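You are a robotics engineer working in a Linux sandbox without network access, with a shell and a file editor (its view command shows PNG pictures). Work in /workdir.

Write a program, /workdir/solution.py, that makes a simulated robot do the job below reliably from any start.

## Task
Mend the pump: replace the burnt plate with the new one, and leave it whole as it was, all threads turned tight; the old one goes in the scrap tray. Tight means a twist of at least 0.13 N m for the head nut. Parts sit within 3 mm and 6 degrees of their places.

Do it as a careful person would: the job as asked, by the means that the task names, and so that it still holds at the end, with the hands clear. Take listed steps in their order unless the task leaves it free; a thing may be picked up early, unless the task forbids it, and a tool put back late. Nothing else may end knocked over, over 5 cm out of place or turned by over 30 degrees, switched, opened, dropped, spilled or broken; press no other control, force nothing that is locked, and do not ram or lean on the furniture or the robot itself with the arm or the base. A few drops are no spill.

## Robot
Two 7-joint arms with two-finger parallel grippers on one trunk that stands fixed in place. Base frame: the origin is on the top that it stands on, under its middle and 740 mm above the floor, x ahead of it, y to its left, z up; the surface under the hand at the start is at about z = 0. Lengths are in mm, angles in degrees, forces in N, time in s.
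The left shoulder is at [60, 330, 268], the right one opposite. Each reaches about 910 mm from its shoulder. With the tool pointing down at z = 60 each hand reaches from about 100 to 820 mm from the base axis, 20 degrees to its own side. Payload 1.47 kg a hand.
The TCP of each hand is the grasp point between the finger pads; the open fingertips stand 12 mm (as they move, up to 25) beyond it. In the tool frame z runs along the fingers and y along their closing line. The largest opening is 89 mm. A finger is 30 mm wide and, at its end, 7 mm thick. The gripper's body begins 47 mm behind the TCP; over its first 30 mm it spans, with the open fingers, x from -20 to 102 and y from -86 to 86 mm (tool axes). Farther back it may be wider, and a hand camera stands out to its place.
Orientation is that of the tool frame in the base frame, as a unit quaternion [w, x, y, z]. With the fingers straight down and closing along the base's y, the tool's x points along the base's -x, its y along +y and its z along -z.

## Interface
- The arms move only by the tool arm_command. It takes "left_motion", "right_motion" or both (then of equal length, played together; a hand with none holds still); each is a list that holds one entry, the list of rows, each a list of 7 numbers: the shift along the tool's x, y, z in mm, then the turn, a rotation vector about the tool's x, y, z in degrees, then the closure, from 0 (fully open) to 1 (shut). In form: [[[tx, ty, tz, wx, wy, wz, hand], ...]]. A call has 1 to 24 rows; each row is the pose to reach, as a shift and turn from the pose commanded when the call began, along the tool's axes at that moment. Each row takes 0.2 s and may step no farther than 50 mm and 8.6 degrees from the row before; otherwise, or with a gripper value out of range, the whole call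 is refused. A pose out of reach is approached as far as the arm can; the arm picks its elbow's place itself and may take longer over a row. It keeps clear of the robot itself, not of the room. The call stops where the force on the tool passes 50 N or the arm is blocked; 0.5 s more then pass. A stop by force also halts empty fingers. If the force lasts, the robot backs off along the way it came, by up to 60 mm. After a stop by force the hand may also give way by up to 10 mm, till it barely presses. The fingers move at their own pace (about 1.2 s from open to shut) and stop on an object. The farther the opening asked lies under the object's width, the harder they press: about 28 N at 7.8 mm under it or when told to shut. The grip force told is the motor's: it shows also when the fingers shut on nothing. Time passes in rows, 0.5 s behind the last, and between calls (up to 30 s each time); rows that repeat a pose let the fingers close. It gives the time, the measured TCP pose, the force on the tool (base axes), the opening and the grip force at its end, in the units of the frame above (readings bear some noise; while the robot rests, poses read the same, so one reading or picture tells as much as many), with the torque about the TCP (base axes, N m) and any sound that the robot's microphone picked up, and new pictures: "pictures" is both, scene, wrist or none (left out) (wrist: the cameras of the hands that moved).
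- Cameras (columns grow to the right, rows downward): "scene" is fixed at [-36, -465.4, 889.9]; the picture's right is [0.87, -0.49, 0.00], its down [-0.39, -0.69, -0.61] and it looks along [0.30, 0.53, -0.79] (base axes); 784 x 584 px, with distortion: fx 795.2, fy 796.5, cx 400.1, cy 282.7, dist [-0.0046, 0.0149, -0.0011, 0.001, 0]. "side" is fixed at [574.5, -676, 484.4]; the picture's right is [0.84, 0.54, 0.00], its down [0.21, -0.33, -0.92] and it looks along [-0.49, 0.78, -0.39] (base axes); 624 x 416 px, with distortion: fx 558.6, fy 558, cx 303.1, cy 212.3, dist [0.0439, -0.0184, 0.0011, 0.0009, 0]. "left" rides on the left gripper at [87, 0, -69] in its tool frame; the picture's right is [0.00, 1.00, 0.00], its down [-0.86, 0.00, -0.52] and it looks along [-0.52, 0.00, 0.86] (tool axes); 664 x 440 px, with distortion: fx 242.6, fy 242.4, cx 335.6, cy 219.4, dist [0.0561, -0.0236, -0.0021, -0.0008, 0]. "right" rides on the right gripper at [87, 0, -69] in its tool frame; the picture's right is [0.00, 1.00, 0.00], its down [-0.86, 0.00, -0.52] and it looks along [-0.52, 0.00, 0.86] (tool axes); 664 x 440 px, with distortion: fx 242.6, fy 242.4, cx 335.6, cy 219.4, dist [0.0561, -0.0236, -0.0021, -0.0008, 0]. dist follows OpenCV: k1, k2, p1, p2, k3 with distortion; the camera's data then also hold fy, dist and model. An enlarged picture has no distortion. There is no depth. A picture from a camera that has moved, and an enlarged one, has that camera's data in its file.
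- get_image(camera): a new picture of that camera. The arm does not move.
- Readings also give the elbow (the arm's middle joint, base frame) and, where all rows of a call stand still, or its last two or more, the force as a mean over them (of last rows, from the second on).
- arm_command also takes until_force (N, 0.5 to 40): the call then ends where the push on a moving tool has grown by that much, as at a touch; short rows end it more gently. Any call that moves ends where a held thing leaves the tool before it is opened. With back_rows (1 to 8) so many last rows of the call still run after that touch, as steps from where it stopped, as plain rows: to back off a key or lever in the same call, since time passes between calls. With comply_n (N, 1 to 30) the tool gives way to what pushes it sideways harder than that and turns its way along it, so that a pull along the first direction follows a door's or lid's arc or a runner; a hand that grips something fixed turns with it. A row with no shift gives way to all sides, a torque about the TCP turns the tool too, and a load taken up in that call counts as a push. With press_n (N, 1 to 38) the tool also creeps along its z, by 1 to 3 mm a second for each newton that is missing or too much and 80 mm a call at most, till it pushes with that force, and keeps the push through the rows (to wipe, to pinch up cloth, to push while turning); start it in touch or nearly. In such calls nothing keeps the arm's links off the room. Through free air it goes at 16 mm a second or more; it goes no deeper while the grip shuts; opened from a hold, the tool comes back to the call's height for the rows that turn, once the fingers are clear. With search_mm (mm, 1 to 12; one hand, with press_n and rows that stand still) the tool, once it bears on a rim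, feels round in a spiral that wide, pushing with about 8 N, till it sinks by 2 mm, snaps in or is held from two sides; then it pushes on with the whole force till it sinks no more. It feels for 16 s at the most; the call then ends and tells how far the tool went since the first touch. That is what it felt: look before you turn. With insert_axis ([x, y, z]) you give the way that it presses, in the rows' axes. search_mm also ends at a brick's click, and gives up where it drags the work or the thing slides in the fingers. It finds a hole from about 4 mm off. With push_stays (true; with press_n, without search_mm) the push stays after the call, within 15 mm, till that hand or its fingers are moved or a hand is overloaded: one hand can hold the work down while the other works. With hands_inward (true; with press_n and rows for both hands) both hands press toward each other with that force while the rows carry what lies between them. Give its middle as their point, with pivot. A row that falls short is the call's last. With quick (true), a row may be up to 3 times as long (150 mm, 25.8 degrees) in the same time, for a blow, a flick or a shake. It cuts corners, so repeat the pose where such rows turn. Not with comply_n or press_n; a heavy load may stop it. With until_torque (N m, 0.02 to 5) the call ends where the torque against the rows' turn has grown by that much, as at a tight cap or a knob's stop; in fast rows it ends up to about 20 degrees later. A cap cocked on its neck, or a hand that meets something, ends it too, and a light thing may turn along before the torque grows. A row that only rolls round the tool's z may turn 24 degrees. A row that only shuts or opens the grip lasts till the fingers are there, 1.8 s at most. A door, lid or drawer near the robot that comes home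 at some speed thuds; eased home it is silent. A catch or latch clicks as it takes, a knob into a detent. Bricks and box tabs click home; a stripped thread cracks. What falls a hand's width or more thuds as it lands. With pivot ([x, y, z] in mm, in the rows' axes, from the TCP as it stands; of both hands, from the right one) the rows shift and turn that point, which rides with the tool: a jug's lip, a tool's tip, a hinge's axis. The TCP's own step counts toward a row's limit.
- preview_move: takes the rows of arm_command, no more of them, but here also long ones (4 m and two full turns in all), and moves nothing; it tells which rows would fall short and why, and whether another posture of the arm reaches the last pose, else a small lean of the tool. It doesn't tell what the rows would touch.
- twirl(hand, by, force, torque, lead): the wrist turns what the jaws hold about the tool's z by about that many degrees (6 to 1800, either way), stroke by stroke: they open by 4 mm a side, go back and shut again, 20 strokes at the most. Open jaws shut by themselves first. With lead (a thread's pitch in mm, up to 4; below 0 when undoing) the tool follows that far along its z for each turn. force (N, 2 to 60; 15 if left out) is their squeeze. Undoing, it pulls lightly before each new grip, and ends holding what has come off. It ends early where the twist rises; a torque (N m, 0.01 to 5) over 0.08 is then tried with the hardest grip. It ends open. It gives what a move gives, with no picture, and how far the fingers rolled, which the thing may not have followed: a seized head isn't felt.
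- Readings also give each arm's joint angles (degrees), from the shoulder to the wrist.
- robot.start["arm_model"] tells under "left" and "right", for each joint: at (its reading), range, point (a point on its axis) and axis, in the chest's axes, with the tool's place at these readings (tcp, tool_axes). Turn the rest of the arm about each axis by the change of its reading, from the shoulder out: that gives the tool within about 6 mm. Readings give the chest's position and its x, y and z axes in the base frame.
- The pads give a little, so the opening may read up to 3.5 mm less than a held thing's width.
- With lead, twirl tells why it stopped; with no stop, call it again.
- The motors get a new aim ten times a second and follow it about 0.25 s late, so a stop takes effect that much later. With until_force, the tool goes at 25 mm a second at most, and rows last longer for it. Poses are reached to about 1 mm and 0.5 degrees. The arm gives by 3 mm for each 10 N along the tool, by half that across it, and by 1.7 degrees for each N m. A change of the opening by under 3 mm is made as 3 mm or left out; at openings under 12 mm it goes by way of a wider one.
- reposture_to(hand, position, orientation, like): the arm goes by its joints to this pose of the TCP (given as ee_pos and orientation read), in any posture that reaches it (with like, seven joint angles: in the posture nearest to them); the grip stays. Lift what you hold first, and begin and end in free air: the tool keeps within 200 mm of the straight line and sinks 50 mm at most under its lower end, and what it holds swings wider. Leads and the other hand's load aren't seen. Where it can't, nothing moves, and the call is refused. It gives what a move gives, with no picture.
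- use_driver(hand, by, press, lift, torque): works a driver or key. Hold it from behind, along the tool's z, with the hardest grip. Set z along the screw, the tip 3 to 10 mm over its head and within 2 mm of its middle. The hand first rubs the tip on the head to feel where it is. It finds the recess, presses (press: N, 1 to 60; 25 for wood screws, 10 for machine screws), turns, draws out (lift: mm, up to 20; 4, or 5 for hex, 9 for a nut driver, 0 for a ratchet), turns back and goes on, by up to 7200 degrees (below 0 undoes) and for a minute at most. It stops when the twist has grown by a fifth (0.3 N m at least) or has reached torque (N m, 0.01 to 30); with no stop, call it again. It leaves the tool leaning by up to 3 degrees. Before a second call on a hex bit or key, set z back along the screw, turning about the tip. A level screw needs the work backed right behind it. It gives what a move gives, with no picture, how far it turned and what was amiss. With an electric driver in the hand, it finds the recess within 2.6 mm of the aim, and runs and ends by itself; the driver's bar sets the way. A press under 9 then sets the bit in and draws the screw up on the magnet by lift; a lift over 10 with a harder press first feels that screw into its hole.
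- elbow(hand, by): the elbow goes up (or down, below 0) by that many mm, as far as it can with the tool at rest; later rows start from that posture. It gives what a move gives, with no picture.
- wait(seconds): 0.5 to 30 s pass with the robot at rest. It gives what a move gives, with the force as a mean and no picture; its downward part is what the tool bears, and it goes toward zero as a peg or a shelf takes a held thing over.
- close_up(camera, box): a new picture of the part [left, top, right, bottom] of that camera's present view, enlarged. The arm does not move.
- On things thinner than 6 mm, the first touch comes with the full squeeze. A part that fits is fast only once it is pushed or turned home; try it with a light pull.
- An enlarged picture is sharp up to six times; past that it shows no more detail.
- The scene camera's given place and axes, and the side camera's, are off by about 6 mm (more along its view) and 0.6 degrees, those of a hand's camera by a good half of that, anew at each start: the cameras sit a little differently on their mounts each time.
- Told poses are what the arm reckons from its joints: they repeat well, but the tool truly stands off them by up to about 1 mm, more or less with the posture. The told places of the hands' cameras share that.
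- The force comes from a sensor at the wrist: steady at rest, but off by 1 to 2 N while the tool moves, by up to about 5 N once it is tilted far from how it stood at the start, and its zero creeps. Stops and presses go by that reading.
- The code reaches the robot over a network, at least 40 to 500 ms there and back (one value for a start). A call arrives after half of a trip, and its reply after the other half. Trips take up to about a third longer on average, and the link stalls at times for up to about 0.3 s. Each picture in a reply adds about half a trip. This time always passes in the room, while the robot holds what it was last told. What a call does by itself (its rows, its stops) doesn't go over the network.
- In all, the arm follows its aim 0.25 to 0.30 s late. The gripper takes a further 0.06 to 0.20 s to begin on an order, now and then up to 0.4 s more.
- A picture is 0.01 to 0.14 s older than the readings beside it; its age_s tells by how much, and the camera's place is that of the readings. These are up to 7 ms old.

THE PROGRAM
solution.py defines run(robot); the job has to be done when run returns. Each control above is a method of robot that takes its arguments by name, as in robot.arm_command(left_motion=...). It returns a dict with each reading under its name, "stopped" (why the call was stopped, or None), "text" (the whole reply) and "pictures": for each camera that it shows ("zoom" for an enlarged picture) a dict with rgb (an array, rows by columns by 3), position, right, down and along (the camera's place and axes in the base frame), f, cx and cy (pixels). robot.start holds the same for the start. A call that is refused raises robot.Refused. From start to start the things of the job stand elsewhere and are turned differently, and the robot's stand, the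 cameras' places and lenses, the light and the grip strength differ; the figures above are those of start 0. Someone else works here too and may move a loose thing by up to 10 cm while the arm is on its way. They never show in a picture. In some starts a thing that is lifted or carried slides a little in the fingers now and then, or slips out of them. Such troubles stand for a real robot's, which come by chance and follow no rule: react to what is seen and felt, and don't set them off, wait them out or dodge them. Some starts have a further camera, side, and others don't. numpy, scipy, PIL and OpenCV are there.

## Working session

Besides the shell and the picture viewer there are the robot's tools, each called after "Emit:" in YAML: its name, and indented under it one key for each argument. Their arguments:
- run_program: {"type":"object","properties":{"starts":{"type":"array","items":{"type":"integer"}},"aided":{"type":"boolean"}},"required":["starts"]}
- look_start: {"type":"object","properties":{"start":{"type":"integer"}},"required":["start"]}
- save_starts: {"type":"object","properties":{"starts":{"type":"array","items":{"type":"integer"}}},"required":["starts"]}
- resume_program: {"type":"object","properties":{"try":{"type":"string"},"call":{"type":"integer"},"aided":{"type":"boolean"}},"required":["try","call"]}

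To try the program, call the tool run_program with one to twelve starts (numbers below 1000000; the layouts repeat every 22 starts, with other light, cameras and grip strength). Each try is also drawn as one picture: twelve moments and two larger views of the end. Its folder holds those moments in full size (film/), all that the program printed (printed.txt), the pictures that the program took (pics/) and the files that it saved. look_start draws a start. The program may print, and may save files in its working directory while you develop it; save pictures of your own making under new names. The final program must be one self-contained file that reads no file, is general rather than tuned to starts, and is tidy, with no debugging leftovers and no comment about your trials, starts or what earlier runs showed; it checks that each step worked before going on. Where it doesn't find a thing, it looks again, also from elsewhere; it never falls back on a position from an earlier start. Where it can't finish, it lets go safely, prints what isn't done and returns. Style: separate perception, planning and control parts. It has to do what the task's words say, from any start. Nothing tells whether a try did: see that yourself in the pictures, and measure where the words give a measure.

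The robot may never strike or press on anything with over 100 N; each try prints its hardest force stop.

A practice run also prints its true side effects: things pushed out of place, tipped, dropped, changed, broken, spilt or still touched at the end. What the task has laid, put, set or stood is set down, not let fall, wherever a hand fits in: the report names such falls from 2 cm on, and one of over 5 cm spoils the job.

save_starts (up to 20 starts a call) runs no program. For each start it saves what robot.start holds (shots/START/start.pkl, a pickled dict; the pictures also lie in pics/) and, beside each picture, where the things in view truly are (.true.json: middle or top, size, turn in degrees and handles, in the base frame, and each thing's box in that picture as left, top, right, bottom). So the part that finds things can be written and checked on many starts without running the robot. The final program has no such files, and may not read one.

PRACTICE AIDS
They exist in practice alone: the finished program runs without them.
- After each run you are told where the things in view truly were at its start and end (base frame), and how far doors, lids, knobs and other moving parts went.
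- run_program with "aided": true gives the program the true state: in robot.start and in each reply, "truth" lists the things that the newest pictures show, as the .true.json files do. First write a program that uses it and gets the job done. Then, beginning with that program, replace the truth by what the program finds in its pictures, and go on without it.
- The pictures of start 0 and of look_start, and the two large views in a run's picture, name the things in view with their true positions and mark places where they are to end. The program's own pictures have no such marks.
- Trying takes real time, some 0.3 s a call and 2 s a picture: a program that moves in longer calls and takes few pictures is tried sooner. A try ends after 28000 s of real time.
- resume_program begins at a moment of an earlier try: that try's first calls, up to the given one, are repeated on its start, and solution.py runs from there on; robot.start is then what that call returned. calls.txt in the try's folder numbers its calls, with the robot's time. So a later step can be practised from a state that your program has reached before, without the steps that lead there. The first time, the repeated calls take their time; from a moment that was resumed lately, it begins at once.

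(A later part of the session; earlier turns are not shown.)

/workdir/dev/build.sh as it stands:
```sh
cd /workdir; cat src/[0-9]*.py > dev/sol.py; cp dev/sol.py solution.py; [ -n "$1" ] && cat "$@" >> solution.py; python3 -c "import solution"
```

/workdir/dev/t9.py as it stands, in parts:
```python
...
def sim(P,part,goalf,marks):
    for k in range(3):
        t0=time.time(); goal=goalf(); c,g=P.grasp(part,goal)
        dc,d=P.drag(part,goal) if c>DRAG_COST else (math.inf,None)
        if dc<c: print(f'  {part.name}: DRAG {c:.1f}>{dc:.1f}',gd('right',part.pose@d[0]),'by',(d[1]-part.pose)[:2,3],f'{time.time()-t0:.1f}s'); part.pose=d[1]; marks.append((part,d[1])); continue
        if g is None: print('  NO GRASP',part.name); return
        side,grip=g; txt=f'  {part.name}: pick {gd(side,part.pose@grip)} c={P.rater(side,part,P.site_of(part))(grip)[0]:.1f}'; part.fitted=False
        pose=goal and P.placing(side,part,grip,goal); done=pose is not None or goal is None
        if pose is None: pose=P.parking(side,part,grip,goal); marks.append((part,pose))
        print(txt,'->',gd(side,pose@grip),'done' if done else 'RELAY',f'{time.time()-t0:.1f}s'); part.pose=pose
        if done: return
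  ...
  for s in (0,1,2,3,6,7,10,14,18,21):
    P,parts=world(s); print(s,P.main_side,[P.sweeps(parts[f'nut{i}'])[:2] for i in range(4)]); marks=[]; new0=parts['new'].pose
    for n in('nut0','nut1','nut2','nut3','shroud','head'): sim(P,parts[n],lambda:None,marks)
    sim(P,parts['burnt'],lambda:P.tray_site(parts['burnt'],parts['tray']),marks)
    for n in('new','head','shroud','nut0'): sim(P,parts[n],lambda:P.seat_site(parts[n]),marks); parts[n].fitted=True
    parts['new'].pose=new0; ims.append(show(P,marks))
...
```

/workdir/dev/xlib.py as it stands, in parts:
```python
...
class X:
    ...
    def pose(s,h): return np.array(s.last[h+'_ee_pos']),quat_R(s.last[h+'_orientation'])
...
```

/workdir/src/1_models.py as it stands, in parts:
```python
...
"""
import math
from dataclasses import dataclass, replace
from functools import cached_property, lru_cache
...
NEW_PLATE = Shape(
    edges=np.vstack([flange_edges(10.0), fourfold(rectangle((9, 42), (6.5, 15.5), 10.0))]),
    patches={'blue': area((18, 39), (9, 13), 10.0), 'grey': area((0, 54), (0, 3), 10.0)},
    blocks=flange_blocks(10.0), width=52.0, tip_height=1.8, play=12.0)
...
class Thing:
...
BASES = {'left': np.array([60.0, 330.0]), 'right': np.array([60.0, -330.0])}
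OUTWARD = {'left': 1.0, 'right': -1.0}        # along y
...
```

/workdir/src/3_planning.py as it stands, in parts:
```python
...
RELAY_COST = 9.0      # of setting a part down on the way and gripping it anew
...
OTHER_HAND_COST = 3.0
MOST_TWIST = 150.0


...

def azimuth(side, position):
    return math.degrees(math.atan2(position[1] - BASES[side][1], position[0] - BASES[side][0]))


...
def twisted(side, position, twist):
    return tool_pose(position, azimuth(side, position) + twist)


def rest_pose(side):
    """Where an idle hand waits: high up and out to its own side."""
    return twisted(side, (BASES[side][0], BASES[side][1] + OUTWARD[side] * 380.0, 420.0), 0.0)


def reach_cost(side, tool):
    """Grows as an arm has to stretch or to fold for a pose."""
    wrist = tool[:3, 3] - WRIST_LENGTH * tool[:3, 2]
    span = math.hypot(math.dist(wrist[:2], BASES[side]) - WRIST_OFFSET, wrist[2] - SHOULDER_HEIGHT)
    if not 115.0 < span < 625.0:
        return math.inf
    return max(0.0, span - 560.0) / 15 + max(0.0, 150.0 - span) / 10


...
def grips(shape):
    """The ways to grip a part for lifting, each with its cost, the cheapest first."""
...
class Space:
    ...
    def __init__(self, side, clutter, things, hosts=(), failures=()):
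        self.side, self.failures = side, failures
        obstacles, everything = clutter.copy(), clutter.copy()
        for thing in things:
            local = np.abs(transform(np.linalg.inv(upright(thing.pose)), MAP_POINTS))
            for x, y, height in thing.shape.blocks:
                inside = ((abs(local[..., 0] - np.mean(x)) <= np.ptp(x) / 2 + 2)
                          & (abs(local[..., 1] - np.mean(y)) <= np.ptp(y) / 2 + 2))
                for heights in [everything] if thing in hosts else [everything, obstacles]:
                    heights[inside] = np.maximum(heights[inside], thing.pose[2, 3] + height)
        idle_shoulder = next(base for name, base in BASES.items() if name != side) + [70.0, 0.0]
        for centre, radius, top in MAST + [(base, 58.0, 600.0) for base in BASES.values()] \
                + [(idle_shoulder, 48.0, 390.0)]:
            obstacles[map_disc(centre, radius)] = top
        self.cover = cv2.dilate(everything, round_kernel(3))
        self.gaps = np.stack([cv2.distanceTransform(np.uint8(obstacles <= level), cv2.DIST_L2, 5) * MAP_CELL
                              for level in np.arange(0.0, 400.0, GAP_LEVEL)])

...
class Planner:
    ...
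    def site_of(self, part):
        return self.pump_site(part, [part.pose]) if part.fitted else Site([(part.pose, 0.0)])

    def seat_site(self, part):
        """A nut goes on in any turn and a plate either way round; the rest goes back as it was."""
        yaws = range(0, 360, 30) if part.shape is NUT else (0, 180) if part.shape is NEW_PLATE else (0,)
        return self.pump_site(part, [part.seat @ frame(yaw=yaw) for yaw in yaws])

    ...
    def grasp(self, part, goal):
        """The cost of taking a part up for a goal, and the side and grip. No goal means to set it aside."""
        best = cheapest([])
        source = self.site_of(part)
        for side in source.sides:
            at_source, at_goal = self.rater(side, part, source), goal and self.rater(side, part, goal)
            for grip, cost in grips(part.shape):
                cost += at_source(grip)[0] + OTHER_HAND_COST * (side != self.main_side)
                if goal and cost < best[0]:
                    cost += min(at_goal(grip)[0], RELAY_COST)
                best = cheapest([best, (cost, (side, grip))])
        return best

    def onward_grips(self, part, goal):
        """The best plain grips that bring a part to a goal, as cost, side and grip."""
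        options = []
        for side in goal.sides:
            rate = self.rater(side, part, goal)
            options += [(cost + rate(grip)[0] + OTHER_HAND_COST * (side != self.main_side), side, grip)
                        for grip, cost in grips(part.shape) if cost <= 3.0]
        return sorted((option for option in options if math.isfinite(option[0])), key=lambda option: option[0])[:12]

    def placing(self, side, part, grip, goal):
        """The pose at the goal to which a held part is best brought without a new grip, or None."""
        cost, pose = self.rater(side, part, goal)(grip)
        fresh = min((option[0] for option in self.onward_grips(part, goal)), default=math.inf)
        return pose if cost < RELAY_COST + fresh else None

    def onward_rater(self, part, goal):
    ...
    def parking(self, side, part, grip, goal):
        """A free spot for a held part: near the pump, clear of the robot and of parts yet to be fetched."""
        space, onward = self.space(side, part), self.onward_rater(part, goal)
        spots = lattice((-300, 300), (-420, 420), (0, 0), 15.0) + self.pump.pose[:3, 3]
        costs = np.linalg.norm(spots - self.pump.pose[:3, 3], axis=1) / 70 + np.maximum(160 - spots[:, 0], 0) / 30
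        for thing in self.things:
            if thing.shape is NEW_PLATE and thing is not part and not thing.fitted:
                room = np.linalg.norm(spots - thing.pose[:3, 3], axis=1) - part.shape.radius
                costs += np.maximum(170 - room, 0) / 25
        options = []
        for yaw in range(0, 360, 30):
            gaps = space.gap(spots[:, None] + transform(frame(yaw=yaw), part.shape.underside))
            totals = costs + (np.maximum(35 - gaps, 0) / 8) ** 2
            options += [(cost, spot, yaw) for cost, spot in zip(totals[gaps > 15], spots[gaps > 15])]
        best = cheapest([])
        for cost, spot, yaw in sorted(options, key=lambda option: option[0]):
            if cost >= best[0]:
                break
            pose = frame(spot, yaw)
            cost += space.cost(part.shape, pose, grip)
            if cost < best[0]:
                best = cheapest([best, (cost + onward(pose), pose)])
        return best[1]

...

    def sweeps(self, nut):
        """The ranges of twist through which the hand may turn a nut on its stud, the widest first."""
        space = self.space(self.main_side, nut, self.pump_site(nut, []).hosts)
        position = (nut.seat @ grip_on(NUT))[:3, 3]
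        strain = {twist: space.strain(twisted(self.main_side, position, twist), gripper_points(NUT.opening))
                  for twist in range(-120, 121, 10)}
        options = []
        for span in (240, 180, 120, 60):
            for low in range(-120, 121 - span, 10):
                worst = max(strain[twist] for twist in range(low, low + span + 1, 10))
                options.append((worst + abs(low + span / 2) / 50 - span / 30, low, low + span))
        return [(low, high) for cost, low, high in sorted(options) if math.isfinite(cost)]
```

View /workdir/view/a.png

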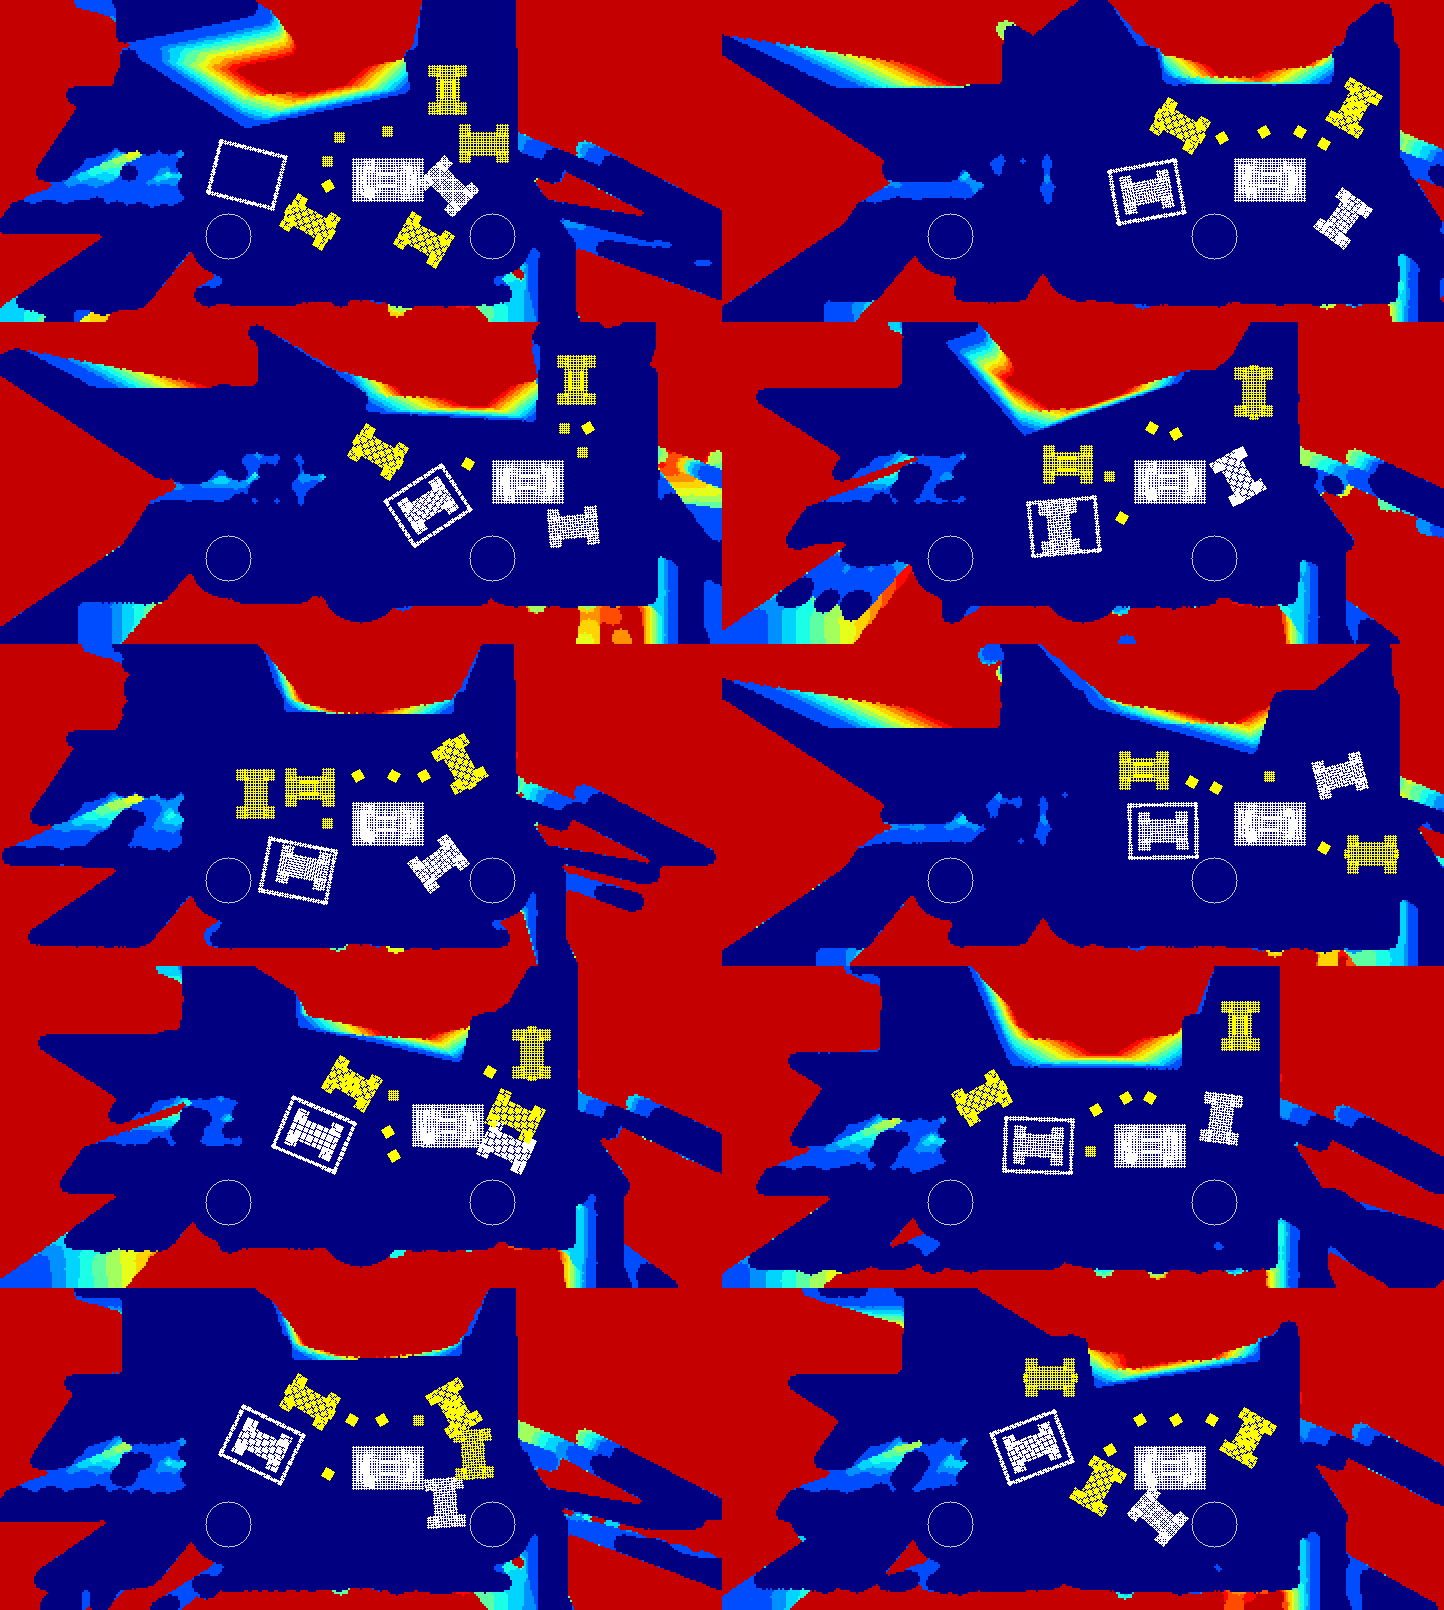

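```bash
cd /workdir && python3 - <<'E'
p='src/3_planning.py'; s=open(p).read()
a=s.index("def rest_pose("); b=s.index("def reach_cost(")
s=s[:a]+'''def around_base(side, angle, radius):
    """The point at an angle from straight ahead, counted to the arm's own side."""
    return BASES[side] + radius * np.array([math.cos(math.radians(angle)), OUTWARD[side] * math.sin(math.radians(angle))])


def rest_pose(side):
    """Where an idle hand waits: high up and out to its own side."""
    return twisted(side, (*around_base(side, REST_ANGLE, 380.0), 420.0), 0.0)


'''+s[b:]
s=s.replace("MOST_TWIST = 150.0","MOST_TWIST = 150.0\nREST_ANGLE = 120.0")
s=s.replace("idle_shoulder = next(base for name, base in BASES.items() if name != side) + [70.0, 0.0]","idle_shoulder = around_base(other_side(side), REST_ANGLE - 90.0, 70.0)")
s=s.replace('''def azimuth(side''','''def other_side(side):
    return 'left' if side == 'right' else 'right'


def azimuth(side''')
s=s.replace("for grip, cost in grips(part.shape) if cost <= 3.0]","for grip, cost in grips(part.shape)]")
s=s.replace("The best plain grips","The best grips")
s=s.replace('''        for thing in self.things:
            if thing.shape is NEW_PLATE and thing is not part and not thing.fitted:
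                room = np.linalg.norm(spots - thing.pose[:3, 3], axis=1) - part.shape.radius
                costs += np.maximum(170 - room, 0) / 25
''','')
s=s.replace("near the pump, clear of the robot and of parts yet to be fetched.","near the pump, in front of the robot and handy for the next step.")
s=s.replace('''        source = self.site_of(part)
        for side in source.sides:''','''        source = self.site_of(part)
        relay = goal and RELAY_COST + self.fresh_cost(part, goal)
        for side in source.sides:''')
s=s.replace("min(at_goal(grip)[0], RELAY_COST)","min(at_goal(grip)[0], relay)")
s=s.replace('''        fresh = min((option[0] for option in self.onward_grips(part, goal)), default=math.inf)
        return pose if cost < RELAY_COST + fresh else None
''','''        return pose if cost < RELAY_COST + self.fresh_cost(part, goal) else None
''')
s=s.replace('''    def placing(self''','''    def fresh_cost(self, part, goal):
        return min((option[0] for option in self.onward_grips(part, goal)), default=math.inf)

    def placing(self''')
s=s.replace('''    def sweeps(self''','''    def stand_ins(self, part):
        """Things that keep free the way along which a part must be dragged once the pump is bare, if it must."""
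        bare = copy.copy(self)
        bare.things = [thing for thing in self.things if thing is self.pump or not thing.fitted]
        goal = bare.seat_site(part)
        cost, drag = bare.drag(part, goal)
        if cost >= bare.grasp(part, goal)[0]:
            return []
        return [Thing('way', part.shape, pose) for pose in (drag[1], (drag[1] + part.pose) / 2)]

    def sweeps(self''')
open(p,'w').write(s)
p='src/1_models.py'; s=open(p).read()
s=s.replace("import math\n","import copy\nimport math\n")
open(p,'w').write(s)
E
sh dev/build.sh; cd dev; python3 - <<'E'
s=open('t9.py').read()
s=s.replace("new0=parts['new'].pose\n","new0=parts['new'].pose; gh=P.stand_ins(parts['new']); P.things+=gh\n")
s=s.replace("    for n in('new','head'","    P.things=[t for t in P.things if t not in gh]\n    for n in('new','head'")
s=s.replace("        side,grip=g;","        if dc<math.inf: print('   (new drag',round(dc,1),'vs',round(c,1),')')\n        side,grip=g;")
open('t9.py','w').write(s)
E
python3 t9.py | cut -c1-150 > ../view/o.txt; grep  "new\|burnt" ../view/o.txt
```

```text
  burnt: pick r at [200. -70. 104.] tw 28 pitch -0 c=0.1 -> r at [220. 269.  28.] tw 1 pitch -0 done 0.7s
  new: DRAG 15.0>6.8 r at [ 249. -220.   28.] tw -75 pitch 6 by [106.25 -28.47] 0.4s
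  new: pick r at [ 290. -249.   24.] tw 26 pitch -0 c=0.1 -> r at [200. -70. 104.] tw 28 pitch -0 done 0.3s
  burnt: pick r at [ 200. -471.  106.] tw -45 pitch 6 c=0.2 -> r at [ 170. -161.   30.] tw 43 pitch 6 done 1.1s
  new: pick r at [ 104. -653.   24.] tw 46 pitch -0 c=0.2 -> r at [ 200. -470.  104.] tw -45 pitch -0 done 0.3s
  burnt: pick r at [ 250. -420.  104.] tw -65 pitch -0 c=0.4 -> r at [ 191. -170.   28.] tw 72 pitch -0 done 1.3s
  new: pick r at [ 138. -534.   26.] tw -16 pitch 6 c=0.7 -> r at [ 250. -421.  106.] tw -65 pitch 6 done 0.3s
  burnt: pick r at [ 250. -220.  104.] tw 60 pitch -0 c=0.4 -> r at [137.  57.  28.] tw -74 pitch -0 done 0.9s
  new: pick r at [ 264. -390.   24.] tw 45 pitch -0 c=2.5 -> r at [ 250. -220.  104.] tw 60 pitch -0 done 0.3s
  burnt: pick r at [200. -69. 104.] tw 28 pitch -0 c=0.1 -> r at [ 91. 141.  28.] tw -7 pitch -0 done 0.8s
  new: pick l at [ 101. -196.   24.] tw 33 pitch -0 c=5.4 -> l at [290. 261.  24.] tw 17 pitch -0 RELAY 1.3s
  new: pick r at [290. 261.  24.] tw -69 pitch -0 c=1.0 -> r at [200. -69. 104.] tw 28 pitch -0 done 0.3s
  burnt: pick r at [ 200. -471.  107.] tw -45 pitch 12 c=0.2 -> r at [ 182. -202.   31.] tw 45 pitch 12 done 1.0s
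  new: pick r at [ 321. -645.   24.] tw -26 pitch -0 c=2.0 -> r at [ 200. -470.  104.] tw -45 pitch -0 done 0.3s
  burnt: pick r at [ 250. -220.  104.] tw 59 pitch -0 c=0.4 -> r at [228. 115.  28.] tw -2 pitch -0 done 1.4s
  new: DRAG inf>9.6 r at [ 219. -430.   29.] tw 6 pitch 12 by [ 77.27 -20.71] 0.4s
  new: pick r at [ 274. -388.   24.] tw 79 pitch -0 c=1.3 -> r at [ 250. -220.  104.] tw 59 pitch -0 done 0.3s
  burnt: pick r at [ 200. -170.  104.] tw 41 pitch -0 c=0.2 -> r at [201. 109.  28.] tw 16 pitch -0 done 1.4s
  new: pick r at [ 270. -348.   26.] tw -2 pitch 6 c=0.0 -> r at [ 200. -170.  106.] tw 41 pitch 6 done 0.3s
  burnt: pick r at [200. -70. 104.] tw 28 pitch -0 c=0.1 -> r at [258. 245.  28.] tw -7 pitch -0 done 1.3s
  new: DRAG 20.4>14.8 r at [ 162. -246.   31.] tw -125 pitch -20 by [180.   0.] 0.4s
  new: pick r at [ 293. -213.   24.] tw -23 pitch -0 c=0.2 -> r at [200. -70. 104.] tw 28 pitch -0 done 0.3s
  burnt: pick r at [ 200. -220.  104.] tw 52 pitch -0 c=2.1 -> r at [251. 125.  28.] tw 43 pitch -0 done 1.4s
  new: pick r at [  84. -184.   27.] tw 147 pitch -12 c=9.4 -> r at [ 200. -213.  107.] tw -130 pitch -12 done 0.5s
```

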